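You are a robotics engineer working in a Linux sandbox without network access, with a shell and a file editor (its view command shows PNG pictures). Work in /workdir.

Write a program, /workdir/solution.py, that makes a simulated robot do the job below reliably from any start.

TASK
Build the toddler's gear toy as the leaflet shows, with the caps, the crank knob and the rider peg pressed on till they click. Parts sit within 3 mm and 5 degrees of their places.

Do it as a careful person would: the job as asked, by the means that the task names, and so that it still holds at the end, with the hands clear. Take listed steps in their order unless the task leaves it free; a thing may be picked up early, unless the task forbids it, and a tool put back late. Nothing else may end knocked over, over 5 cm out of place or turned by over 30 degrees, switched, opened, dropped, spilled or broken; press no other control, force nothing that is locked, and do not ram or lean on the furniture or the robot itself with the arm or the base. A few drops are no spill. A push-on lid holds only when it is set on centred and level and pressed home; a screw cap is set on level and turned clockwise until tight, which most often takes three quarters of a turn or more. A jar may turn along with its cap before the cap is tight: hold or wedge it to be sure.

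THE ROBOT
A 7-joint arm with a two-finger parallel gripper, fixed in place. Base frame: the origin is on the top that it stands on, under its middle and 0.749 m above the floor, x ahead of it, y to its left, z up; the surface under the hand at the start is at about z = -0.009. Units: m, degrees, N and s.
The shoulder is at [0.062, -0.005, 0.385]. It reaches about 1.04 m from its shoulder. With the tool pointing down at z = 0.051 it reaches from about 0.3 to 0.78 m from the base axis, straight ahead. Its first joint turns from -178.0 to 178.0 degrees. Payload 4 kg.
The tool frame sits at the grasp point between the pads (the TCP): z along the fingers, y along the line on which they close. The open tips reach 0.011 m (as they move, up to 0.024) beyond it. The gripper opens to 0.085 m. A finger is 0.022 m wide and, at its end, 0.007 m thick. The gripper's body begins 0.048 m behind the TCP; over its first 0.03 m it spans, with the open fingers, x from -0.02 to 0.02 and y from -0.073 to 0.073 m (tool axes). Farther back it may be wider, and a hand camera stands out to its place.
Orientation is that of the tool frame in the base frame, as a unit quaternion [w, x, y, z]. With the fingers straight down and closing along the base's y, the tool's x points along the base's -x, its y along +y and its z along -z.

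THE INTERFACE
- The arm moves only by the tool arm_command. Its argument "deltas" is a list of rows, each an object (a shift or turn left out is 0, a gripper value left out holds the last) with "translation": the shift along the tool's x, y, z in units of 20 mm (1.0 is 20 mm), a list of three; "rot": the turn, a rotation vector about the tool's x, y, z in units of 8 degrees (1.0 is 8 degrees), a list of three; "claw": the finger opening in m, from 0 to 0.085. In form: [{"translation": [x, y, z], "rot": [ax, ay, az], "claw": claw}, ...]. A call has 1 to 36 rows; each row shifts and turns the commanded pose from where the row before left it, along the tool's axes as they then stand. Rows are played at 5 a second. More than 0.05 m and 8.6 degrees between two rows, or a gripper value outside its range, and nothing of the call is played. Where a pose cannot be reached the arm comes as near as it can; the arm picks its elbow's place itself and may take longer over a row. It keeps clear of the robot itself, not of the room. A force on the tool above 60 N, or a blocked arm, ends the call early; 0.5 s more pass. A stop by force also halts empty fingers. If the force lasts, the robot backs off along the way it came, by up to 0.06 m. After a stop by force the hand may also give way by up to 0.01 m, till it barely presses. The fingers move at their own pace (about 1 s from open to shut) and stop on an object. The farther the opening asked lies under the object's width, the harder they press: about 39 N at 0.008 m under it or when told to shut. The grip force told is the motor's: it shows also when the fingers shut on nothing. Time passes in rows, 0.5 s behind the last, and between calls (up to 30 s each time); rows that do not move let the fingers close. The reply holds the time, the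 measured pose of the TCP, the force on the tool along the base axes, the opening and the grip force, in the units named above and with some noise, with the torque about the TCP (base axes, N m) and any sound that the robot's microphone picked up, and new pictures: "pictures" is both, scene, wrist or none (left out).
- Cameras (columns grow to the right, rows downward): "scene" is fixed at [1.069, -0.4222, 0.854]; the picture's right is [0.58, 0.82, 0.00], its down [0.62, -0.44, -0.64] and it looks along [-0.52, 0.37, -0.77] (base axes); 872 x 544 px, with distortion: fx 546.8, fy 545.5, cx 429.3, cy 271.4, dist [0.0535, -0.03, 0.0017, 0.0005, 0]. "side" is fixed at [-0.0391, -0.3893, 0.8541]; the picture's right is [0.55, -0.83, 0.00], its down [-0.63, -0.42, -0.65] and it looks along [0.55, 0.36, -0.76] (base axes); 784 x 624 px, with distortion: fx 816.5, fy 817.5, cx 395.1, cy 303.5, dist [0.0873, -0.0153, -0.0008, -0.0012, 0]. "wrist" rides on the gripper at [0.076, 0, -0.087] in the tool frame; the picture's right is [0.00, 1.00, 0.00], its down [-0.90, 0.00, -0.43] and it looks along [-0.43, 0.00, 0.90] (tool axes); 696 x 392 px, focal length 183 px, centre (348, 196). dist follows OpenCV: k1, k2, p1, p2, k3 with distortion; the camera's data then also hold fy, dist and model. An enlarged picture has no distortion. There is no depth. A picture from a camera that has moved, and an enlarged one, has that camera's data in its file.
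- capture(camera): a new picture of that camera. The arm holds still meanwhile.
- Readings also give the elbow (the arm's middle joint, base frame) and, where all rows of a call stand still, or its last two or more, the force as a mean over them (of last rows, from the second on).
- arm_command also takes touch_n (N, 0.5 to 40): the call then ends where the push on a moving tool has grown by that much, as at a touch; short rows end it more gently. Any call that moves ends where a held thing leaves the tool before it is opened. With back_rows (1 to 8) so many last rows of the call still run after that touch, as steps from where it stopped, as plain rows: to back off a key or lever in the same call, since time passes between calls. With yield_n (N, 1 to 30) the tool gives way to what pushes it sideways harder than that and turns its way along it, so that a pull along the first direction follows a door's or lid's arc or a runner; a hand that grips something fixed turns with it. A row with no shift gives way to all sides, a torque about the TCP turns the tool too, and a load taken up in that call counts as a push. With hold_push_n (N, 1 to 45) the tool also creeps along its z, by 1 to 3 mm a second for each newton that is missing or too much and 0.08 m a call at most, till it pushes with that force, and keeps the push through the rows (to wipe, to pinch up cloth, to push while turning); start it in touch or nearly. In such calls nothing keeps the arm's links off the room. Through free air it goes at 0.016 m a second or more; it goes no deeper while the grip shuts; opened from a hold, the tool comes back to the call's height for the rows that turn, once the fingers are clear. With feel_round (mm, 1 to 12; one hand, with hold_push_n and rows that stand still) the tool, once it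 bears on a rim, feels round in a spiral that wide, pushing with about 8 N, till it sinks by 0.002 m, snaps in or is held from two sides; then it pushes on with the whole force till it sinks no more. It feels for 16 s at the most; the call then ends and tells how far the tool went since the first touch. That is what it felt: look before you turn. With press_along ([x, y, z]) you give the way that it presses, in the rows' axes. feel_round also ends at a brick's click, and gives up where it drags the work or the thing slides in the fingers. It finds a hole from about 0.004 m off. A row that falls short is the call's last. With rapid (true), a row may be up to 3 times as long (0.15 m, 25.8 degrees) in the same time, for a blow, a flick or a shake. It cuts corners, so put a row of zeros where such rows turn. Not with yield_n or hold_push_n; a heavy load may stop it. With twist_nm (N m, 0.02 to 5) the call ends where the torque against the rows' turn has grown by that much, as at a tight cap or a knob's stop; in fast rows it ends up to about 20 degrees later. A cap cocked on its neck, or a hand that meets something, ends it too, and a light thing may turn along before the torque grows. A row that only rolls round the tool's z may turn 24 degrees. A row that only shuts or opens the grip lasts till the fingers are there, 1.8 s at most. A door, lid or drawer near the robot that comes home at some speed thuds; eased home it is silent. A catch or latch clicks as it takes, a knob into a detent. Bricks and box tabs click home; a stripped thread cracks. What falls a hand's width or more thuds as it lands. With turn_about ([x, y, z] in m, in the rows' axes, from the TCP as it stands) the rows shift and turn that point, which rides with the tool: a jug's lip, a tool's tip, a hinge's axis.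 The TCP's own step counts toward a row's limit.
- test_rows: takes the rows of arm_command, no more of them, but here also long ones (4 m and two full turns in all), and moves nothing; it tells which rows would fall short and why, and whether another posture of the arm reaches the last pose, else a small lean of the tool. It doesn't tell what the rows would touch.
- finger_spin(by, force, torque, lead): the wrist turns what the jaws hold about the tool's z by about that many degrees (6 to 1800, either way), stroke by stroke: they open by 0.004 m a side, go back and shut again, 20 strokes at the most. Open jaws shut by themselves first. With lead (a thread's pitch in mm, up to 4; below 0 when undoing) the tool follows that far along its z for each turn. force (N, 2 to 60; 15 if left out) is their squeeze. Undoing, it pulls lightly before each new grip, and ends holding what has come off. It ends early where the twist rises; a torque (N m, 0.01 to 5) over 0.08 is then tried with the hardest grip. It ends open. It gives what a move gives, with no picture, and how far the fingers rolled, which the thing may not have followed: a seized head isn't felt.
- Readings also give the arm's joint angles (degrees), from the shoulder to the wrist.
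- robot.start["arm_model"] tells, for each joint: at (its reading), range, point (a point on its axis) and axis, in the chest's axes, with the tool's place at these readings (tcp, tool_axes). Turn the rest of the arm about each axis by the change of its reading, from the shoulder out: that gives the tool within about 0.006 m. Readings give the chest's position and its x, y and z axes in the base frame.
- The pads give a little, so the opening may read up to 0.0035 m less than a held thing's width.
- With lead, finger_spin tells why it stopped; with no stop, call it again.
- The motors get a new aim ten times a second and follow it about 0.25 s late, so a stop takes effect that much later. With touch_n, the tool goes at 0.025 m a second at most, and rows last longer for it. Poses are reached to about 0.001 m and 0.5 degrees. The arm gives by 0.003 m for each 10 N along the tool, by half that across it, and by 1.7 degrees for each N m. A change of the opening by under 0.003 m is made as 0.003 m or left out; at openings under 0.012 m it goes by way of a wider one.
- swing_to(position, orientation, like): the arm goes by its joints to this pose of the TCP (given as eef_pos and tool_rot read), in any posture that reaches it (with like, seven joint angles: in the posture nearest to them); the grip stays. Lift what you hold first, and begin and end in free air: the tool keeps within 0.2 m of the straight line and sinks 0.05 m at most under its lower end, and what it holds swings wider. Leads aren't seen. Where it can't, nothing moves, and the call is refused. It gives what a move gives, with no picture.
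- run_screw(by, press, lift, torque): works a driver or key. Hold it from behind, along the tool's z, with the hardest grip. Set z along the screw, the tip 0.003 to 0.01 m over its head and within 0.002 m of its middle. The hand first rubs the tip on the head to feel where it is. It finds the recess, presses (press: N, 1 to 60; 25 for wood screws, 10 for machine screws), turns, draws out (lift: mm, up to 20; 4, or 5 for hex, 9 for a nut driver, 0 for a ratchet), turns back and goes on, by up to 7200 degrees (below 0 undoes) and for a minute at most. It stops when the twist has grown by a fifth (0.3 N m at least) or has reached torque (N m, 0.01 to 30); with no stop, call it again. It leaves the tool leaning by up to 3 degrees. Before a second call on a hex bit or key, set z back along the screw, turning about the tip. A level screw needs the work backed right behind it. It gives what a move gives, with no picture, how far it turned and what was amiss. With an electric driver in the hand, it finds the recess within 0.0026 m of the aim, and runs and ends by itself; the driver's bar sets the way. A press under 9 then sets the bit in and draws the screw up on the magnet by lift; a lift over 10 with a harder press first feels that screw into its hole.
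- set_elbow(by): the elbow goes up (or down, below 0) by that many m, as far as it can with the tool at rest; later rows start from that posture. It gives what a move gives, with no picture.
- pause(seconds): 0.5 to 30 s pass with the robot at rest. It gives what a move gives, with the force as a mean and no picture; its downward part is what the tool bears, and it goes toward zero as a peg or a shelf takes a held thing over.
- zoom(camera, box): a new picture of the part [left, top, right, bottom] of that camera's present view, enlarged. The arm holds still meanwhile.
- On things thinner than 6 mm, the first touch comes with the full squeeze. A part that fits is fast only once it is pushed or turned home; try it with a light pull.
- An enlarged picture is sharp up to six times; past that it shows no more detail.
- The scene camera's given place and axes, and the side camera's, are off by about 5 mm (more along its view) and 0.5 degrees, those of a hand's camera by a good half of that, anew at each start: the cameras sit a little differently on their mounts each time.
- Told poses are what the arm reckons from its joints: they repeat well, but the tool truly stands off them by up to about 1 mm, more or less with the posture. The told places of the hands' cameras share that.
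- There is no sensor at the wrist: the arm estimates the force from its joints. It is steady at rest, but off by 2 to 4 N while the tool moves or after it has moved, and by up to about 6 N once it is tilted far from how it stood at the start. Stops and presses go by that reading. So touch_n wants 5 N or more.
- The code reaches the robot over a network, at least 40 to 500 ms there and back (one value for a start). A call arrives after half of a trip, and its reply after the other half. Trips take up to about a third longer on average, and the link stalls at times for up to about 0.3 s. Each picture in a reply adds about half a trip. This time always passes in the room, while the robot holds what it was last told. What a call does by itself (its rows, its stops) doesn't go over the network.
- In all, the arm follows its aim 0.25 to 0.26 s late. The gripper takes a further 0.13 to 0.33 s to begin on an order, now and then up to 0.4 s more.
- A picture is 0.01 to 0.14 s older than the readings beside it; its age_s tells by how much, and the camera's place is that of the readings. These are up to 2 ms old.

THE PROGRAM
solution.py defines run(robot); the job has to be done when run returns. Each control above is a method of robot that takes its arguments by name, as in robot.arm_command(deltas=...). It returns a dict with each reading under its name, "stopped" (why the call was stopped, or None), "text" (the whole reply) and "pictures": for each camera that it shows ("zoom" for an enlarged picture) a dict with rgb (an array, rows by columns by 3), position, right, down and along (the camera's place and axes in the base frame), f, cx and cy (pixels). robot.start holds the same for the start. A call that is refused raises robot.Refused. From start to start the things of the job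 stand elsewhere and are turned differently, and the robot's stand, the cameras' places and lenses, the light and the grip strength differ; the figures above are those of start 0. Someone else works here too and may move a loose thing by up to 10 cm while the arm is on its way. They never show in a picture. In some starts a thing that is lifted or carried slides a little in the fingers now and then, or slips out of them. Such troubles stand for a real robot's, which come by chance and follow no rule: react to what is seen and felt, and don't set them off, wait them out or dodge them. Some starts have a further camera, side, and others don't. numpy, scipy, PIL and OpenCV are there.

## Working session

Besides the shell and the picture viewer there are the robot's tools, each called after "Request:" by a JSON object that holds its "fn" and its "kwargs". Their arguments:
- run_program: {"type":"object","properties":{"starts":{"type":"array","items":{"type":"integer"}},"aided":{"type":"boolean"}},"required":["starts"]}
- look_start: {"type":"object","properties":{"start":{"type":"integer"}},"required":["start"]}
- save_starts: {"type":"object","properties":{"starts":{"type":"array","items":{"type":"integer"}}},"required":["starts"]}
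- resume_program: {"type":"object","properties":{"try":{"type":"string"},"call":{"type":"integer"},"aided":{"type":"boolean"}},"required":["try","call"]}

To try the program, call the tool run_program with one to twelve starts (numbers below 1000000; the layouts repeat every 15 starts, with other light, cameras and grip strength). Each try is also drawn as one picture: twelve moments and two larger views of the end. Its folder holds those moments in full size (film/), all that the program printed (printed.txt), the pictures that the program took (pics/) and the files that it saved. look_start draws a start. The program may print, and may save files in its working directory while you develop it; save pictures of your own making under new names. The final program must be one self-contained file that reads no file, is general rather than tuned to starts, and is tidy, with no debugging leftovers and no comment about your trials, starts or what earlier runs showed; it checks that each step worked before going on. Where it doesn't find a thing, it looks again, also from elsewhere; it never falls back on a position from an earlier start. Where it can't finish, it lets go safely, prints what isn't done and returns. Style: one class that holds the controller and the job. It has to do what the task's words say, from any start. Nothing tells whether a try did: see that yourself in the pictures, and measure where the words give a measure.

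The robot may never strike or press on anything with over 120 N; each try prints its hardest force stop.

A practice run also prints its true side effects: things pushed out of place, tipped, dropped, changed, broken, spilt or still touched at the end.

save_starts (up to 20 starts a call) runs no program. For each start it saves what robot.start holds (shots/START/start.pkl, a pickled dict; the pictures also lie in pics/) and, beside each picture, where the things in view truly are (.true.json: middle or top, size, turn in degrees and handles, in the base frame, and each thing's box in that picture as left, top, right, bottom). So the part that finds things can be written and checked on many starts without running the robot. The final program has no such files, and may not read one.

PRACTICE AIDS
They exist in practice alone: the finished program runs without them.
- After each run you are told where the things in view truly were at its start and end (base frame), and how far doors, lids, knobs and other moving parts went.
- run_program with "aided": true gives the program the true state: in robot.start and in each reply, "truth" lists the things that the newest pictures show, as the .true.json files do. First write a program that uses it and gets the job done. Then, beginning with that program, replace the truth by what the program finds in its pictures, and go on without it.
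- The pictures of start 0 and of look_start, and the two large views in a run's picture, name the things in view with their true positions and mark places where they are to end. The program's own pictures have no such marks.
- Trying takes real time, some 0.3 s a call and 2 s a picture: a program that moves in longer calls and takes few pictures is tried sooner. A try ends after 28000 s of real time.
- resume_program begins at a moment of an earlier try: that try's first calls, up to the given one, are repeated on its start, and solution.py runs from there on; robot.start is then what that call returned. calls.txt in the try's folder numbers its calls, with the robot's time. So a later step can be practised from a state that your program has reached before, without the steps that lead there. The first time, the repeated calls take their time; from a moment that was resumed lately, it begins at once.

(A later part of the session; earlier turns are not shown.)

Request:
{"fn": "run_program", "kwargs": {"starts": [100,101,102,103,104,105,106,107,108,109,110,111]}}

```text
start 100: the program ran to its end; ended at 855 s after 531 calls; force stops 0; side effects: none; picture: runs/033_start100/film.png
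truly, at the start (base frame, m): gear board middle [0.496, 0.201, 0.025], turned -7.0 degrees; toy gear middle [0.214, 0.147, 0.009], turned -82.0 degrees; toy gear middle [0.114, 0.408, 0.009], turned 3.0 degrees; toy gear middle [0.294, 0.494, 0.009], turned 36.0 degrees; toy gear middle [0.902, 0.055, 0.009], turned 21.0 degrees; toy gear middle [0.913, 0.212, 0.009], turned -118.0 degrees; toy gear middle [0.76, 0.173, 0.009], turned 61.0 degrees; peg cap middle [0.558, 0.355, 0.005], turned -168.0 degrees; peg cap middle [0.532, 0.401, 0.005], turned -91.0 degrees; peg cap middle [0.64, 0.368, 0.005], turned -5.0 degrees; peg cap middle [0.623, 0.321, 0.005], turned -142.0 degrees; peg cap middle [0.458, 0.344, 0.005], turned -128.0 degrees; peg cap middle [0.425, 0.068, 0.005], turned 102.0 degrees; crank knob middle [0.276, 0.307, 0.023], turned 19.0 degrees; rider peg middle [0.797, 0.033, 0.008], turned 148.0 degrees
truly, at the end (base frame, m): gear board middle [0.496, 0.201, 0.025], turned -7.0 degrees; toy gear middle [0.398, 0.2, 0.031], turned -10.0 degrees; toy gear middle [0.451, 0.252, 0.031], turned -8.0 degrees; toy gear middle [0.492, 0.208, 0.031], turned -28.0 degrees; toy gear middle [0.515, 0.147, 0.031], turned -84.0 degrees; toy gear middle [0.572, 0.159, 0.031], turned -103.0 degrees; toy gear middle [0.603, 0.225, 0.031], turned -109.0 degrees; peg cap middle [0.399, 0.2, 0.053], turned -174.0 degrees; peg cap middle [0.603, 0.225, 0.053], turned -113.0 degrees; peg cap middle [0.572, 0.159, 0.053], turned -11.0 degrees; peg cap middle [0.515, 0.148, 0.053], turned -148.0 degrees; peg cap middle [0.492, 0.207, 0.053], turned -134.0 degrees; peg cap middle [0.45, 0.252, 0.053], turned 125.0 degrees; crank knob middle [0.429, 0.194, 0.057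], turned -46.0 degrees; rider peg middle [0.594, 0.199, 0.06], turned -141.0 degrees
END 14 of 14, t 855.2 calls 531 ['scene', 'side']

start 101: the program ran to its end; ended at 922 s after 565 calls; force stops 0; side effects: none; picture: runs/033_start101/film.png
truly, at the start (base frame, m): gear board middle [0.401, -0.118, 0.023], turned -168.0 degrees; toy gear middle [0.615, -0.005, 0.008], turned 109.0 degrees; toy gear middle [0.793, -0.086, 0.008], turned -91.0 degrees; toy gear middle [0.638, -0.233, 0.008], turned 19.0 degrees; toy gear middle [0.139, -0.213, 0.008], turned -172.0 degrees; toy gear middle [-0.06, -0.291, 0.008], turned -82.0 degrees; toy gear middle [0.127, -0.357, 0.008], turned -113.0 degrees; peg cap middle [0.471, -0.236, 0.004], turned -64.0 degrees; peg cap middle [0.425, -0.305, 0.004], turned -107.0 degrees; peg cap middle [0.781, -0.198, 0.004], turned -147.0 degrees; peg cap middle [0.327, -0.269, 0.004], turned 164.0 degrees; peg cap middle [0.532, -0.224, 0.004], turned 96.0 degrees; peg cap middle [0.554, -0.282, 0.004], turned -161.0 degrees; crank knob middle [0.632, -0.11, 0.006], turned 74.0 degrees; rider peg middle [0.174, -0.042, 0.007], turned 11.0 degrees; leaflet middle [0.46, -0.466, 0.128], turned -168.0 degrees
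truly, at the end (base frame, m): gear board middle [0.401, -0.118, 0.023], turned -168.0 degrees; toy gear middle [0.493, -0.085, 0.03], turned -170.0 degrees; toy gear middle [0.461, -0.15, 0.03], turned -171.0 degrees; toy gear middle [0.408, -0.122, 0.03], turned 22.0 degrees; toy gear middle [0.366, -0.073, 0.03], turned -126.0 degrees; toy gear middle [0.316, -0.101, 0.03], turned 61.0 degrees; toy gear middle [0.307, -0.173, 0.03], turned 88.0 degrees; peg cap middle [0.461, -0.151, 0.052], turned -51.0 degrees; peg cap middle [0.366, -0.073, 0.052], turned -155.0 degrees; peg cap middle [0.316, -0.101, 0.052], turned 98.0 degrees; peg cap middle [0.407, -0.122, 0.052], turned -169.0 degrees; peg cap middle [0.493, -0.086, 0.052], turned 108.0 degrees; peg cap middle [0.307, -0.174, 0.052], turned -164.0 degrees; crank knob middle [0.463, -0.091, 0.056], turned 56.0 degrees; rider peg middle [0.308, -0.147, 0.059], turned 87.0 degrees
203 Trouble: the cap isn't where it was seen.
END 14 of 14, t 921.8 calls 565 ['scene']

start 102: the program ran to its end; ended at 816 s after 539 calls; force stops 0; side effects: none; picture: runs/033_start102/film.png
truly, at the start (base frame, m): gear board middle [0.338, 0.382, 0.022], turned -94.0 degrees; toy gear middle [0.338, 0.622, 0.006], turned 170.0 degrees; toy gear middle [0.244, 0.748, 0.006], turned 25.0 degrees; toy gear middle [0.493, 0.651, 0.006], turned 170.0 degrees; toy gear middle [0.195, -0.04, 0.006], turned -46.0 degrees; toy gear middle [0.356, -0.083, 0.006], turned 0.0 degrees; toy gear middle [0.45, 0.057, 0.006], turned 143.0 degrees; peg cap middle [0.16, 0.475, 0.002], turned -25.0 degrees; peg cap middle [0.491, 0.199, 0.002], turned -143.0 degrees; peg cap middle [0.49, 0.331, 0.002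], turned -148.0 degrees; peg cap middle [0.508, 0.521, 0.002], turned 176.0 degrees; peg cap middle [0.212, 0.182, 0.002], turned -114.0 degrees; peg cap middle [0.504, 0.274, 0.002], turned 122.0 degrees; crank knob middle [0.45, 0.564, 0.004], turned 174.0 degrees; rider peg middle [0.335, 0.035, 0.005], turned 108.0 degrees; leaflet middle [0.686, 0.367, 0.126], turned -97.0 degrees
truly, at the end (base frame, m): gear board middle [0.338, 0.382, 0.022], turned -94.0 degrees; toy gear middle [0.331, 0.48, 0.028], turned -94.0 degrees; toy gear middle [0.386, 0.431, 0.028], turned 85.0 degrees; toy gear middle [0.343, 0.387, 0.028], turned -114.0 degrees; toy gear middle [0.285, 0.361, 0.028], turned -11.0 degrees; toy gear middle [0.299, 0.305, 0.028], turned 100.0 degrees; toy gear middle [0.367, 0.277, 0.028], turned 164.0 degrees; peg cap middle [0.367, 0.277, 0.05], turned -58.0 degrees; peg cap middle [0.299, 0.304, 0.05], turned -117.0 degrees; peg cap middle [0.344, 0.387, 0.05], turned -135.0 degrees; peg cap middle [0.386, 0.431, 0.05], turned -172.0 degrees; peg cap middle [0.331, 0.48, 0.05], turned -73.0 degrees; peg cap middle [0.285, 0.361, 0.05], turned 149.0 degrees; crank knob middle [0.329, 0.449, 0.054], turned -87.0 degrees; rider peg middle [0.341, 0.284, 0.057], turned -32.0 degrees
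END 14 of 14, t 815.8 calls 538 ['scene', 'side']

start 103: the program ran to its end; ended at 860 s after 552 calls; force stops 0; side effects: none; picture: runs/033_start103/film.png
truly, at the start (base frame, m): gear board middle [0.462, -0.134, 0.026], turned -55.0 degrees; toy gear middle [0.395, 0.173, 0.011], turned 26.0 degrees; toy gear middle [0.178, 0.026, 0.011], turned 73.0 degrees; toy gear middle [0.305, 0.274, 0.011], turned -54.0 degrees; toy gear middle [0.591, -0.442, 0.011], turned -120.0 degrees; toy gear middle [0.751, -0.398, 0.011], turned 35.0 degrees; toy gear middle [0.74, -0.245, 0.011], turned -132.0 degrees; peg cap middle [0.561, 0.046, 0.007], turned 3.0 degrees; peg cap middle [0.594, 0.004, 0.007], turned -7.0 degrees; peg cap middle [0.661, -0.146, 0.007], turned 132.0 degrees; peg cap middle [0.607, -0.081, 0.007], turned 131.0 degrees; peg cap middle [0.284, -0.187, 0.007], turned 56.0 degrees; peg cap middle [0.639, -0.31, 0.007], turned 157.0 degrees; crank knob middle [0.291, 0.009, 0.009], turned -143.0 degrees; rider peg middle [0.655, -0.499, 0.01], turned 42.0 degrees; leaflet middle [0.735, 0.105, 0.131], turned -52.0 degrees
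truly, at the end (base frame, m): gear board middle [0.463, -0.135, 0.026], turned -55.0 degrees; toy gear middle [0.396, -0.063, 0.033], turned -55.0 degrees; toy gear middle [0.469, -0.066, 0.033], turned 78.0 degrees; toy gear middle [0.464, -0.128, 0.033], turned -135.0 degrees; toy gear middle [0.436, -0.186, 0.033], turned -52.0 degrees; toy gear middle [0.481, -0.219, 0.033], turned 175.0 degrees; toy gear middle [0.551, -0.198, 0.033], turned -158.0 degrees; peg cap middle [0.469, -0.067, 0.054], turned -6.0 degrees; peg cap middle [0.464, -0.127, 0.054], turned -17.0 degrees; peg cap middle [0.435, -0.185, 0.054], turned 110.0 degrees; peg cap middle [0.396, -0.063, 0.054], turned 124.0 degrees; peg cap middle [0.482, -0.219, 0.054], turned 76.0 degrees; peg cap middle [0.551, -0.198, 0.054], turned 162.0 degrees; crank knob middle [0.414, -0.088, 0.059], turned -69.0 degrees; rider peg middle [0.526, -0.209, 0.062], turned 134.0 degrees
END 14 of 14, t 859.7 calls 551 ['scene']

start 104: the program ran to its end; ended at 1066 s after 628 calls; force stops 0; side effects: none; picture: runs/033_start104/film.png
truly, at the start (base frame, m): gear board middle [0.566, 0.139, 0.018], turned -138.0 degrees; toy gear middle [0.723, 0.326, 0.003], turned 134.0 degrees; toy gear middle [0.754, 0.456, 0.003], turned 37.0 degrees; toy gear middle [0.85, 0.272, 0.003], turned -78.0 degrees; toy gear middle [0.213, -0.141, 0.003], turned 18.0 degrees; toy gear middle [0.274, 0.108, 0.003], turned 80.0 degrees; toy gear middle [0.393, -0.097, 0.003], turned 122.0 degrees; peg cap middle [0.671, 0.035, -0.001], turned -177.0 degrees; peg cap middle [0.547, -0.118, -0.001], turned -119.0 degrees; peg cap middle [0.422, 0.197, -0.001], turned -99.0 degrees; peg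 cap middle [0.468, 0.313, -0.001], turned -37.0 degrees; peg cap middle [0.72, 0.091, -0.001], turned -33.0 degrees; peg cap middle [0.777, 0.207, -0.001], turned 9.0 degrees; crank knob middle [0.758, 0.133, 0.001], turned -135.0 degrees; rider peg middle [0.439, -0.272, 0.002], turned 98.0 degrees; leaflet middle [0.797, -0.121, 0.123], turned -137.0 degrees
truly, at the end (base frame, m): gear board middle [0.566, 0.139, 0.018], turned -138.0 degrees; toy gear middle [0.629, 0.213, 0.025], turned -139.0 degrees; toy gear middle [0.634, 0.14, 0.025], turned -49.0 degrees; toy gear middle [0.573, 0.138, 0.025], turned 21.0 degrees; toy gear middle [0.514, 0.161, 0.025], turned 65.0 degrees; toy gear middle [0.484, 0.11, 0.025], turned 128.0 degrees; toy gear middle [0.514, 0.043, 0.025], turned 121.0 degrees; peg cap middle [0.513, 0.16, 0.046], turned -166.0 degrees; peg cap middle [0.514, 0.043, 0.046], turned -93.0 degrees; peg cap middle [0.573, 0.138, 0.046], turned -116.0 degrees; peg cap middle [0.484, 0.11, 0.046], turned -56.0 degrees; peg cap middle [0.629, 0.213, 0.046], turned -20.0 degrees; peg cap middle [0.634, 0.14, 0.046], turned 6.0 degrees; crank knob middle [0.606, 0.193, 0.051], turned 153.0 degrees; rider peg middle [0.501, 0.066, 0.054], turned 56.0 degrees
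291 Trouble: the cap isn't between the fingers.
495 Trouble: the knob isn't where it was seen.
END 14 of 14, t 1065.7 calls 628 ['scene', 'side']

start 105: the program ran to its end; ended at 806 s after 494 calls; force stops 0; side effects: none; picture: runs/033_start105/film.png
truly, at the start (base frame, m): gear board middle [0.533, 0.035, 0.025], turned -13.0 degrees; toy gear middle [0.298, 0.085, 0.01], turned -109.0 degrees; toy gear middle [0.27, -0.074, 0.01], turned 121.0 degrees; toy gear middle [0.342, 0.244, 0.01], turned 17.0 degrees; toy gear middle [0.77, -0.096, 0.01], turned 5.0 degrees; toy gear middle [0.936, -0.027, 0.01], turned 66.0 degrees; toy gear middle [0.778, 0.016, 0.01], turned -15.0 degrees; peg cap middle [0.493, -0.137, 0.006], turned 161.0 degrees; peg cap middle [0.589, 0.154, 0.006], turned 35.0 degrees; peg cap middle [0.402, -0.087, 0.006], turned 126.0 degrees; peg cap middle [0.459, 0.193, 0.006], turned 51.0 degrees; peg cap middle [0.546, -0.183, 0.006], turned -156.0 degrees; peg cap middle [0.781, 0.149, 0.006], turned -46.0 degrees; crank knob middle [0.176, 0.271, 0.008], turned 122.0 degrees; rider peg middle [0.835, -0.222, 0.009], turned -42.0 degrees
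truly, at the end (base frame, m): gear board middle [0.533, 0.035, 0.025], turned -13.0 degrees; toy gear middle [0.436, 0.044, 0.032], turned -12.0 degrees; toy gear middle [0.493, 0.09, 0.032], turned 164.0 degrees; toy gear middle [0.53, 0.041, 0.032], turned -33.0 degrees; toy gear middle [0.547, -0.022, 0.032], turned -51.0 degrees; toy gear middle [0.604, -0.015, 0.032], turned 38.0 degrees; toy gear middle [0.641, 0.047, 0.032], turned -118.0 degrees; peg cap middle [0.546, -0.021, 0.053], turned 179.0 degrees; peg cap middle [0.436, 0.044, 0.053], turned 22.0 degrees; peg cap middle [0.53, 0.041, 0.053], turned 143.0 degrees; peg cap middle [0.493, 0.09, 0.053], turned 38.0 degrees; peg cap middle [0.604, -0.016, 0.053], turned -139.0 degrees; peg cap middle [0.641, 0.047, 0.053], turned -60.0 degrees; crank knob middle [0.466, 0.038, 0.058], turned -4.0 degrees; rider peg middle [0.629, 0.023, 0.061], turned -117.0 degrees
END 14 of 14, t 806.4 calls 490 ['scene', 'side']

start 106: the program ran to its end; ended at 1054 s after 571 calls; force stops 0; side effects: none; picture: runs/033_start106/film.png
truly, at the start (base frame, m): gear board middle [0.493, 0.267, 0.026], turned -127.0 degrees; toy gear middle [0.5, 0.551, 0.011], turned 143.0 degrees; toy gear middle [0.605, 0.512, 0.011], turned -21.0 degrees; toy gear middle [0.68, 0.443, 0.011], turned -47.0 degrees; toy gear middle [0.188, 0.252, 0.011], turned -37.0 degrees; toy gear middle [0.334, 0.117, 0.011], turned -33.0 degrees; toy gear middle [0.434, 0.01, 0.011], turned -5.0 degrees; peg cap middle [0.456, 0.447, 0.007], turned -163.0 degrees; peg cap middle [0.568, 0.109, 0.007], turned -131.0 degrees; peg cap middle [0.295, 0.37, 0.007], turned 126.0 degrees; peg cap middle [0.305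, 0.274, 0.007], turned -7.0 degrees; peg cap middle [0.687, 0.212, 0.007], turned -45.0 degrees; peg cap middle [0.631, 0.237, 0.007], turned -68.0 degrees; crank knob middle [0.691, 0.57, 0.009], turned 87.0 degrees; rider peg middle [0.324, -0.145, 0.01], turned -122.0 degrees; leaflet middle [0.768, 0.088, 0.131], turned -122.0 degrees
truly, at the end (base frame, m): gear board middle [0.524, 0.295, 0.026], turned -126.0 degrees; toy gear middle [0.57, 0.38, 0.033], turned -125.0 degrees; toy gear middle [0.591, 0.31, 0.033], turned 5.0 degrees; toy gear middle [0.531, 0.295, 0.033], turned -27.0 degrees; toy gear middle [0.468, 0.305, 0.033], turned -124.0 degrees; toy gear middle [0.449, 0.25, 0.033], turned -5.0 degrees; toy gear middle [0.492, 0.191, 0.033], turned 128.0 degrees; peg cap middle [0.492, 0.191, 0.055], turned 177.0 degrees; peg cap middle [0.45, 0.25, 0.055], turned -112.0 degrees; peg cap middle [0.468, 0.305, 0.055], turned 105.0 degrees; peg cap middle [0.531, 0.296, 0.055], turned -13.0 degrees; peg cap middle [0.59, 0.31, 0.055], turned -37.0 degrees; peg cap middle [0.57, 0.38, 0.055], turned -58.0 degrees; crank knob middle [0.553, 0.355, 0.059], turned -126.0 degrees; rider peg middle [0.476, 0.212, 0.062], turned 127.0 degrees
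Trouble: the board isn't where it was seen.
91 Trouble: the blue gear slipped out of the fingers.
END 14 of 14, t 1054.2 calls 571 ['scene']

start 107: the program ran to its end; ended at 993 s after 576 calls; force stops 0; side effects: none; picture: runs/033_start107/film.png
truly, at the start (base frame, m): gear board middle [0.464, 0.263, 0.022], turned -125.0 degrees; toy gear middle [0.501, 0.534, 0.006], turned 159.0 degrees; toy gear middle [0.714, 0.596, 0.006], turned 0.0 degrees; toy gear middle [0.614, 0.452, 0.006], turned 162.0 degrees; toy gear middle [0.327, 0.088, 0.006], turned -95.0 degrees; toy gear middle [0.264, 0.247, 0.006], turned 38.0 degrees; toy gear middle [0.352, -0.145, 0.006], turned -41.0 degrees; peg cap middle [0.694, 0.516, 0.002], turned 62.0 degrees; peg cap middle [0.637, 0.256, 0.002], turned -136.0 degrees; peg cap middle [0.497, 0.01, 0.002], turned 122.0 degrees; peg cap middle [0.535, 0.129, 0.002], turned -27.0 degrees; peg cap middle [0.592, 0.082, 0.002], turned 178.0 degrees; peg cap middle [0.715, 0.274, 0.002], turned 177.0 degrees; crank knob middle [0.697, 0.383, 0.005], turned -142.0 degrees; rider peg middle [0.154, -0.016, 0.006], turned -103.0 degrees
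truly, at the end (base frame, m): gear board middle [0.465, 0.263, 0.022], turned -125.0 degrees; toy gear middle [0.51, 0.35, 0.028], turned -125.0 degrees; toy gear middle [0.531, 0.279, 0.028], turned -81.0 degrees; toy gear middle [0.471, 0.264, 0.028], turned 154.0 degrees; toy gear middle [0.408, 0.272, 0.028], turned -124.0 degrees; toy gear middle [0.392, 0.217, 0.028], turned 36.0 degrees; toy gear middle [0.435, 0.158, 0.028], turned 124.0 degrees; peg cap middle [0.391, 0.217, 0.05], turned 179.0 degrees; peg cap middle [0.472, 0.264, 0.05], turned -126.0 degrees; peg cap middle [0.408, 0.272, 0.05], turned 162.0 degrees; peg cap middle [0.51, 0.349, 0.05], turned -3.0 degrees; peg cap middle [0.435, 0.158, 0.05], turned -173.0 degrees; peg cap middle [0.531, 0.279, 0.05], turned -173.0 degrees; crank knob middle [0.492, 0.324, 0.054], turned -133.0 degrees; rider peg middle [0.419, 0.18, 0.058], turned 110.0 degrees
END 14 of 14, t 993.4 calls 575 ['scene', 'side']

start 108: the program ran to its end; ended at 991 s after 599 calls; force stops 0; side effects: none; picture: runs/033_start108/film.png
truly, at the start (base frame, m): gear board middle [0.454, 0.293, 0.021], turned 10.0 degrees; toy gear middle [0.177, 0.24, 0.005], turned -87.0 degrees; toy gear middle [0.037, 0.257, 0.005], turned 134.0 degrees; toy gear middle [0.13, 0.455, 0.005], turned -62.0 degrees; toy gear middle [0.862, 0.214, 0.005], turned 8.0 degrees; toy gear middle [0.872, 0.449, 0.005], turned 68.0 degrees; toy gear middle [0.68, 0.474, 0.005], turned -163.0 degrees; peg cap middle [0.481, 0.459, 0.002], turned 39.0 degrees; peg cap middle [0.423, 0.124, 0.002], turned 13.0 degrees; peg cap middle [0.719, 0.233, 0.002], turned -91.0 degrees; peg cap middle [0.302, 0.443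, 0.002], turned 82.0 degrees; peg cap middle [0.751, 0.185, 0.002], turned -110.0 degrees; peg cap middle [0.539, 0.484, 0.002], turned -168.0 degrees; crank knob middle [0.212, 0.331, 0.004], turned 0.0 degrees; rider peg middle [0.673, 0.209, 0.005], turned 86.0 degrees; leaflet middle [0.406, 0.632, 0.126], turned 10.0 degrees
truly, at the end (base frame, m): gear board middle [0.454, 0.293, 0.021], turned 10.0 degrees; toy gear middle [0.361, 0.264, 0.027], turned 9.0 degrees; toy gear middle [0.396, 0.328, 0.027], turned 98.0 degrees; toy gear middle [0.449, 0.298, 0.027], turned -101.0 degrees; toy gear middle [0.488, 0.247, 0.027], turned 132.0 degrees; toy gear middle [0.539, 0.274, 0.027], turned 94.0 degrees; toy gear middle [0.549, 0.346, 0.027], turned -92.0 degrees; peg cap middle [0.488, 0.247, 0.049], turned 19.0 degrees; peg cap middle [0.396, 0.328, 0.049], turned 38.0 degrees; peg cap middle [0.539, 0.274, 0.049], turned -87.0 degrees; peg cap middle [0.448, 0.297, 0.049], turned 62.0 degrees; peg cap middle [0.549, 0.346, 0.049], turned -84.0 degrees; peg cap middle [0.361, 0.264, 0.049], turned -172.0 degrees; crank knob middle [0.392, 0.269, 0.054], turned -84.0 degrees; rider peg middle [0.549, 0.319, 0.057], turned -120.0 degrees
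25 Trouble: the red gear isn't where it was seen.
551 Trouble: the rider doesn't sit right.
END 14 of 14, t 991.2 calls 599 ['scene']

start 109: the program ran to its end; ended at 891 s after 514 calls; force stops 0; side effects: none; picture: runs/033_start109/film.png
truly, at the start (base frame, m): gear board middle [0.485, -0.034, 0.027], turned -35.0 degrees; toy gear middle [0.249, 0.061, 0.011], turned -127.0 degrees; toy gear middle [0.172, 0.22, 0.011], turned 111.0 degrees; toy gear middle [0.342, 0.181, 0.011], turned -52.0 degrees; toy gear middle [0.756, -0.308, 0.011], turned 74.0 degrees; toy gear middle [0.451, -0.287, 0.011], turned 117.0 degrees; toy gear middle [0.807, -0.102, 0.011], turned -162.0 degrees; peg cap middle [0.396, 0.256, 0.007], turned -97.0 degrees; peg cap middle [0.362, -0.181, 0.007], turned -100.0 degrees; peg cap middle [0.575, 0.071, 0.007], turned 137.0 degrees; peg cap middle [0.71, -0.053, 0.007], turned -23.0 degrees; peg cap middle [0.686, 0.051, 0.007], turned 73.0 degrees; peg cap middle [0.651, -0.226, 0.007], turned -19.0 degrees; crank knob middle [0.336, -0.104, 0.009], turned 154.0 degrees; rider peg middle [0.531, -0.237, 0.01], turned -56.0 degrees
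truly, at the end (base frame, m): gear board middle [0.485, -0.035, 0.027], turned -35.0 degrees; toy gear middle [0.398, 0.01, 0.033], turned -39.0 degrees; toy gear middle [0.468, 0.032, 0.033], turned 99.0 degrees; toy gear middle [0.485, -0.027, 0.033], turned -56.0 degrees; toy gear middle [0.478, -0.09, 0.033], turned 8.0 degrees; toy gear middle [0.532, -0.108, 0.033], turned 157.0 degrees; toy gear middle [0.59, -0.064, 0.033], turned -139.0 degrees; peg cap middle [0.468, 0.032, 0.055], turned -131.0 degrees; peg cap middle [0.59, -0.064, 0.055], turned -72.0 degrees; peg cap middle [0.484, -0.027, 0.055], turned 132.0 degrees; peg cap middle [0.532, -0.108, 0.055], turned -28.0 degrees; peg cap middle [0.476, -0.091, 0.055], turned 52.0 degrees; peg cap middle [0.398, 0.01, 0.055], turned 21.0 degrees; crank knob middle [0.422, -0.009, 0.059], turned -82.0 degrees; rider peg middle [0.57, -0.082, 0.062], turned -81.0 degrees
END 14 of 14, t 891.2 calls 514 ['scene', 'side']

start 110: the program ran to its end; ended at 842 s after 568 calls; force stops 0; side effects: none; picture: runs/033_start110/film.png
truly, at the start (base frame, m): gear board middle [0.499, -0.081, 0.024], turned -34.0 degrees; toy gear middle [0.293, 0.03, 0.008], turned -122.0 degrees; toy gear middle [0.216, -0.066, 0.008], turned 139.0 degrees; toy gear middle [0.403, 0.294, 0.008], turned 116.0 degrees; toy gear middle [0.897, -0.206, 0.008], turned 114.0 degrees; toy gear middle [0.456, -0.263, 0.008], turned -10.0 degrees; toy gear middle [0.795, -0.101, 0.008], turned -118.0 degrees; peg cap middle [0.323, 0.15, 0.004], turned -141.0 degrees; peg cap middle [0.424, 0.138, 0.004], turned 65.0 degrees; peg cap middle [0.703, -0.008, 0.004], turned -45.0 degrees; peg cap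 middle [0.636, -0.004, 0.004], turned 145.0 degrees; peg cap middle [0.464, 0.099, 0.004], turned -147.0 degrees; peg cap middle [0.523, 0.081, 0.004], turned -45.0 degrees; crank knob middle [0.519, 0.155, 0.006], turned 44.0 degrees; rider peg middle [0.586, -0.333, 0.007], turned -113.0 degrees; leaflet middle [0.716, 0.2, 0.128], turned -37.0 degrees
truly, at the end (base frame, m): gear board middle [0.499, -0.081, 0.024], turned -34.0 degrees; toy gear middle [0.411, -0.036, 0.03], turned -42.0 degrees; toy gear middle [0.482, -0.015, 0.03], turned 151.0 degrees; toy gear middle [0.498, -0.073, 0.03], turned 34.0 degrees; toy gear middle [0.49, -0.137, 0.03], turned 49.0 degrees; toy gear middle [0.546, -0.153, 0.03], turned 15.0 degrees; toy gear middle [0.604, -0.109, 0.03], turned -138.0 degrees; peg cap middle [0.604, -0.109, 0.052], turned 170.0 degrees; peg cap middle [0.481, -0.015, 0.052], turned 45.0 degrees; peg cap middle [0.546, -0.153, 0.052], turned -65.0 degrees; peg cap middle [0.412, -0.037, 0.052], turned 141.0 degrees; peg cap middle [0.498, -0.073, 0.052], turned -167.0 degrees; peg cap middle [0.491, -0.137, 0.052], turned -65.0 degrees; crank knob middle [0.434, -0.057, 0.056], turned 82.0 degrees; rider peg middle [0.584, -0.127, 0.059], turned -141.0 degrees
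155 Trouble: the orange gear slipped out of the fingers.
END 14 of 14, t 841.8 calls 568 ['scene', 'side']

start 111: the program ran to its end; ended at 925 s after 565 calls; force stops 0; side effects: none; picture: runs/033_start111/film.png
truly, at the start (base frame, m): gear board middle [0.368, -0.159, 0.019], turned -57.0 degrees; toy gear middle [0.281, 0.087, 0.003], turned -151.0 degrees; toy gear middle [0.181, 0.042, 0.003], turned 109.0 degrees; toy gear middle [0.411, 0.171, 0.003], turned -33.0 degrees; toy gear middle [0.635, -0.437, 0.003], turned 113.0 degrees; toy gear middle [0.534, -0.332, 0.003], turned 114.0 degrees; toy gear middle [0.683, -0.278, 0.003], turned 130.0 degrees; peg cap middle [0.626, -0.211, -0.001], turned -71.0 degrees; peg cap middle [0.257, 0.215, -0.001], turned -93.0 degrees; peg cap middle [0.549, -0.064, -0.001], turned -174.0 degrees; peg cap middle [0.416, -0.001, -0.001], turned 103.0 degrees; peg cap middle [0.545, 0.039, -0.001], turned 143.0 degrees; peg cap middle [0.499, -0.432, -0.001], turned 178.0 degrees; crank knob middle [0.51, -0.013, 0.001], turned -31.0 degrees; rider peg middle [0.593, -0.143, 0.002], turned -179.0 degrees; leaflet middle [0.699, 0.066, 0.123], turned -53.0 degrees
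truly, at the end (base frame, m): gear board middle [0.283, -0.175, 0.019], turned -59.0 degrees; toy gear middle [0.221, -0.099, 0.025], turned -60.0 degrees; toy gear middle [0.293, -0.107, 0.025], turned 75.0 degrees; toy gear middle [0.285, -0.168, 0.025], turned -109.0 degrees; toy gear middle [0.252, -0.223, 0.025], turned -56.0 degrees; toy gear middle [0.297, -0.261, 0.025], turned 99.0 degrees; toy gear middle [0.367, -0.244, 0.025], turned -162.0 degrees; peg cap middle [0.296, -0.261, 0.047], turned -115.0 degrees; peg cap middle [0.294, -0.107, 0.047], turned -167.0 degrees; peg cap middle [0.252, -0.223, 0.047], turned 159.0 degrees; peg cap middle [0.221, -0.099, 0.047], turned 60.0 degrees; peg cap middle [0.285, -0.168, 0.047], turned 145.0 degrees; peg cap middle [0.367, -0.244, 0.047], turned 180.0 degrees; crank knob middle [0.236, -0.126, 0.051], turned -46.0 degrees; rider peg middle [0.341, -0.251, 0.054], turned -165.0 degrees
Trouble: the board isn't where it was seen.
END 14 of 14, t 925.3 calls 565 ['scene']
```

```bash
cd /workdir/dev && ls && cat mk.sh && cat lg && cat sh && ls /workdir /workdir/runs 2>/dev/null | tail -50
```

```text
bak
base0.py
board.npy
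c1.py
dbg.py
e1.py
e2.py
ed.py
fitcap.py
g1.py
g2.py
g3.py
g4.py
g5.py
geo.py
lg
mk.sh
mont.py
off.py
p1_head.py
p2_vision.py
p3_arm.py
p4_job.py
sh
t_off.py
x1.py
x2.py
x3.py
x4.py
x5.py
yaws.py
#!/bin/bash
cd /workdir/dev; cat p1_head.py p2_vision.py p3_arm.py p4_job.py "$@" > ../solution.py; python3 -m py_compile ../solution.py && wc -l ../solution.py
#!/bin/bash
awk -v a=$2 -v b=$3 '{n=substr($1,2)+0; if(n>=a&&n<=b)print}' /workdir/runs/$1/log.txt | grep -v -E "measure_board (red|yellow|blue|green|orange|purple)" | sed -E 's/ +/ /g; s/\[ /[/g; s/ \]/]/g' | cut -c1-${4:-190}
#!/bin/bash
/workdir/dev/lg $1 $2 $3 400 | grep -v -E "/swing|/travel" | sed -E 's/(put_on|fit_part|do_step)\///g; s/stopped in row/TOUCH/; s/the force on the tool changed by as much a//;s/the tool went since the first touch//; s/it sank and bears again, or is held from t/sank/; s/ g [0-9.]+//' | cut -c1-${4:-150}
016_start1
016_start10
016_start12
016_start13
016_start14
016_start4
016_start5
016_start6
016_start9
017_start15
017_start18
017_start19
017_start21
017_start24
017_start28
018_start19
019_start21
020_start18
021_start24
022_start28
023_start28
024_start18
025_start28
026_start28
027_start28
028_start28
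029_start16
029_start17
029_start20
029_start22
029_start23
029_start25
029_start26
029_start27
029_start29
030_start17
031_start27
032_start26
033_start100
033_start101
033_start102
033_start103
033_start104
033_start105
033_start106
033_start107
033_start108
033_start109
033_start110
033_start111
```

```bash
cd /workdir; for s in 101 104 108; do echo == $s; cat runs/033_start$s/printed.txt | cut -c1-200 | head -30; done; dev/sh 033_start108 515 590
```

```text
== 101
203 Trouble: the cap isn't where it was seen.
END 14 of 14, t 921.8 calls 565 ['scene']
== 104
291 Trouble: the cap isn't between the fingers.
495 Trouble: the knob isn't where it was seen.
END 14 of 14, t 1065.7 calls 628 ['scene', 'side']
== 108
25 Trouble: the red gear isn't where it was seen.
551 Trouble: the rider doesn't sit right.
END 14 of 14, t 991.2 calls 599 ['scene']
[515 844] release/grip [392.2 269. 79.7] sl 0 F [-0.89 -1.55 0.] o 31.5 
[516 846] release/glide [392.1 267.1 124.1] sl 0 F [-1.86 -0.47 -1.53] o 31.5 
[517 846] o130 check_seated/is_seated knob sup 0.95 [390.87 269.1 27.37] yaw -49.9 lean 0.2 d [-1.76 -0.36 1.14] [-0.3 0.02 -0.] 
[517 846] colour knob 0.69
[517 846] ===== rider purple
[521 851] notice ['wrist'] 0.0s cap 335,248 0.60; rider 675,239 0.84
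[522 851] colour rider 0.90
[522 851] o131 MEASURED True rider [677.11 238.82 2.23] yaw 87.3 lean 83.9 0.96@84 0.36@84
[522 851] choose rider [677.11 238.82 2.23] yaw 87.3 lean 83.9 tool [674.82 191.01 17.18] yaw 87.3 lean 118.6 cost 3.1 direct 0.1s
[523 854] pick/grip [622.7 195.3 107.6] sl 10 F [0.05 1.3 -1.63] o 39.5 
[527 863] o132 pick/measure_again rider sup 0.97 [676.77 238.33 2.28] yaw 87.4 lean 83.9 d [-0.34 -0.49 0.05] [0. -0. 0.15] 
[527 863] o133 pick/measure_again rider sup 0.95 [676.85 238.73 1.6] yaw 87.4 lean 84.0 d [0.08 0.4 -0.68] [0. -0. 0.03] 
[528 867] pick/glide [675. 190.9 16.] sl 62 F [-0.48 -0.32 0.6] o 39.5 
[529 867] o134 pick/measure_again rider sup 0.95 [677.01 238.31 1.8] yaw 87.4 lean 84.0 d [0.16 -0.41 0.2] [0.03 -0. -0.02] 
[529 867] o135 pick/measure_again rider sup 0.96 [676.89 238.3 2.04] yaw 87.4 lean 84.0 d [-0.12 -0.02 0.24] [0.02 -0. 0.01] 
[530 869] pick/grip [675.1 190.9 16.4] sl 62 F [-0.47 -0.49 0.7] o 23.9 
[531 871] pick/glide [674.5 190.7 66.1] sl 62 F [-1.15 -2. -0.99] o 23.9 
[535 881] o136 hover_over/measure_held rider sup 0.92 [547.02 319.62 72.13] yaw -94.3 lean 0.4 d [0.28 0.05 -0.09] [0.31 -0. -0.02] 
[536 881] o137 measure_board board sup 0.87 [453.86 294.07 14.73] yaw 9.8 lean 0.0 d [0.05 0.85 0.14] [0. -0.01 0.06] 
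[537 884] slide_on/glide [546.8 312. 91.3] sl 22 F [-2.16 -1.16 -0.45] o 23.9 
[538 886] slide_on/glide [545.3 311.8 87.4] sl 22 F [-1.55 -0.06 -1.17] o 23.9 
[539 888] slide_on/glide [546.2 311.9 85.1] sl 22 F [0.5 0.1 -0.3] o 23.9 TOUCH 3:  
[540 888] o138 slide_on/measure_held rider sup 0.92 [547.06 320.49 36.17] yaw -94.6 lean 0.6 d [-0.2 -0.51 -0.13] [-0.58 0.19 -0.11] 
[541 905] slide_on [546.8 310.7 79.1] sl 23 F [-1.45 0.1 7.51] o 23.9 [': [0.0007, -0.0008, -0.0051]']
[542 906] slide_on [546.8 310.6 79.1] sl 23 F [-0.97 3.88 7.83] o 23.9 
[543 908] slide_on/press/bear_down [547.1 310.8 79.1] sl 23 F [-2.78 -0.42 11.68] o 23.9 
[544 909] slide_on/press/bear_down [547.2 310.7 78.9] sl 23 F [-3.1 -0.43 14.27] o 23.9 
[545 910] slide_on/press/bear_down [547.4 310.8 78.8] sl 23 F [-2.35 -0.54 16.5] o 23.9 
[546 912] slide_on/press/bear_down [547.1 310.8 78.9] sl 23 F [0.86 2.01 6.78] o 23.9 
[547 913] slide_on/press/bear_down [547.1 311. 79.] sl 22 F [0.56 0.53 3.06] o 23.9 
[548 914] slide_on/press/bear_down [547. 310.9 79.1] sl 22 F [0.37 1.35 1.43] o 23.9 
[549 916] release/grip [547.2 309.3 77.] sl 22 F [-0.27 -0.21 0.08] o 32.5 
[550 918] release/glide [546.4 309.3 123.1] sl 22 F [-0.89 -1.31 -0.42] o 32.5 
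[551 918] o139 check_seated/is_seated rider sup 0.92 [547.49 318.9 33.5] yaw -94.8 lean 3.5 d [-0.17 -0.95 3.27] [-3.19 0.84 0.18] 
[551 918] colour rider 0.78
[551 918] !!!!! the rider doesn't sit right
[552 918] notice ['scene'] 0.0s rider 547,319 1.50
[552 918] ===== rider purple
[556 928] notice ['wrist'] 0.0s rider 548,322 0.88
[557 928] colour rider 0.85
[561 937] o140 MEASURED True rider [547.57 319.47 31.95] yaw 0.0 lean 4.4 tilted 0.29@0 1.00@0 1.00@0 0.88@8 1.00@7 1.00@8 1.00@10 0.62@179 1.00@10 1.
[564 944] press_home/grip [548.8 324.7 143.2] sl 0 F [-1.85 0.94 0.27] o 0.0 
[565 946] press_home/glide [548.1 324. 118.9] sl 0 F [-1.01 -0.66 -0.58] o 0.0 
[566 947] press_home/press/bear_down [547.9 324. 116.6] sl 0 F [-0.52 0.42 -0.39] o 0.0 
[567 949] press_home/press/bear_down [548.3 324.3 115.] sl 0 F [-0.71 -0.64 0.45] o 0.0 
[568 950] press_home/press/bear_down [548.8 324.6 114.9] sl 0 F [-1.32 -0.94 1.93] o 0.0 
[569 951] press_home/press/bear_down [549.6 325.4 114.8] sl 1 F [-0.42 -1.15 5.] o 0.0 
[570 952] press_home/press/bear_down [550.4 325.5 114.5] sl 1 F [-0.02 -1.12 7.96] o 0.0 
[571 954] press_home/press/bear_down [551.7 326.2 114.5] sl 1 F [-0.79 -0.45 11.43] o 0.0 
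[572 955] press_home/press/bear_down [553. 326.4 113.7] sl 1 F [-1.01 1.23 12.01] o 0.0 
[573 956] press_home/press/bear_down [553.4 327.3 113.3] sl 1 F [-0.03 0.24 13.91] o 0.0 
[574 958] press_home/press/bear_down [553.8 327.5 113.2] sl 1 F [-0.37 -0.38 17.22] o 0.0 
[575 959] press_home/press/bear_down [554.5 327.6 113.3] sl 1 F [-1.84 -1.24 20.87] o 0.0 
[576 960] press_home/press/bear_down [554.5 327.6 113.3] sl 1 F [-1.63 -1.7 23.53] o 0.0 
[577 962] press_home/press/bear_down [554.7 327.6 113.2] sl 1 F [-2.09 -2.12 25.44] o 0.0 
[578 963] press_home/press/bear_down [554.8 327.5 113.2] sl 1 F [-2.16 -2.05 28.09] o 0.0 
[579 964] press_home/press/bear_down [555. 327.3 112.9] sl 1 F [-1.96 -2.04 30.75] o 0.0 
[580 965] press_home/press/bear_down [555.9 326.7 112.9] sl 2 F [-1.31 -1.51 31.77] o 0.0 
[581 967] press_home/press/bear_down [556.3 326.6 112.8] sl 2 F [-1.81 -2.51 34.8] o 0.0 
[582 968] press_home/press/bear_down [556.9 326. 112.7] sl 2 F [-1.56 -2.55 37.32] o 0.0 
[583 969] press_home/press/bear_down [557.1 325.8 112.6] sl 2 F [-1.24 -2.69 39.84] o 0.0 
[584 971] press_home/press/bear_down [558.5 324.5 112.7] sl 2 F [-2.14 -2.4 42.05] o 0.0 
[585 972] press_home/press/bear_down [559. 324. 112.5] sl 2 F [-1.68 -2.88 44.75] o 0.0 
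[586 973] press_home/press/bear_down [559. 324.1 112.5] sl 3 F [-1.76 -3.01 47.5] o 0.0 
[587 974] press_home/press/bear_down [559.1 324.1 112.5] sl 3 F [-2.53 -2.15 50.16] o 0.0 
[588 976] press_home/press/bear_down [558.3 323.7 112.4] sl 3 F [1.94 0.55 40.7] o 0.0 
[589 977] press_home/press/bear_down [558.1 323.7 112.5] sl 2 F [1.73 0.66 32.73] o 0.0 
[590 978] press_home/press/bear_down [554.4 321.5 111.1] sl 1 F [-0.16 -1.4 25.79] o 0.0 
```

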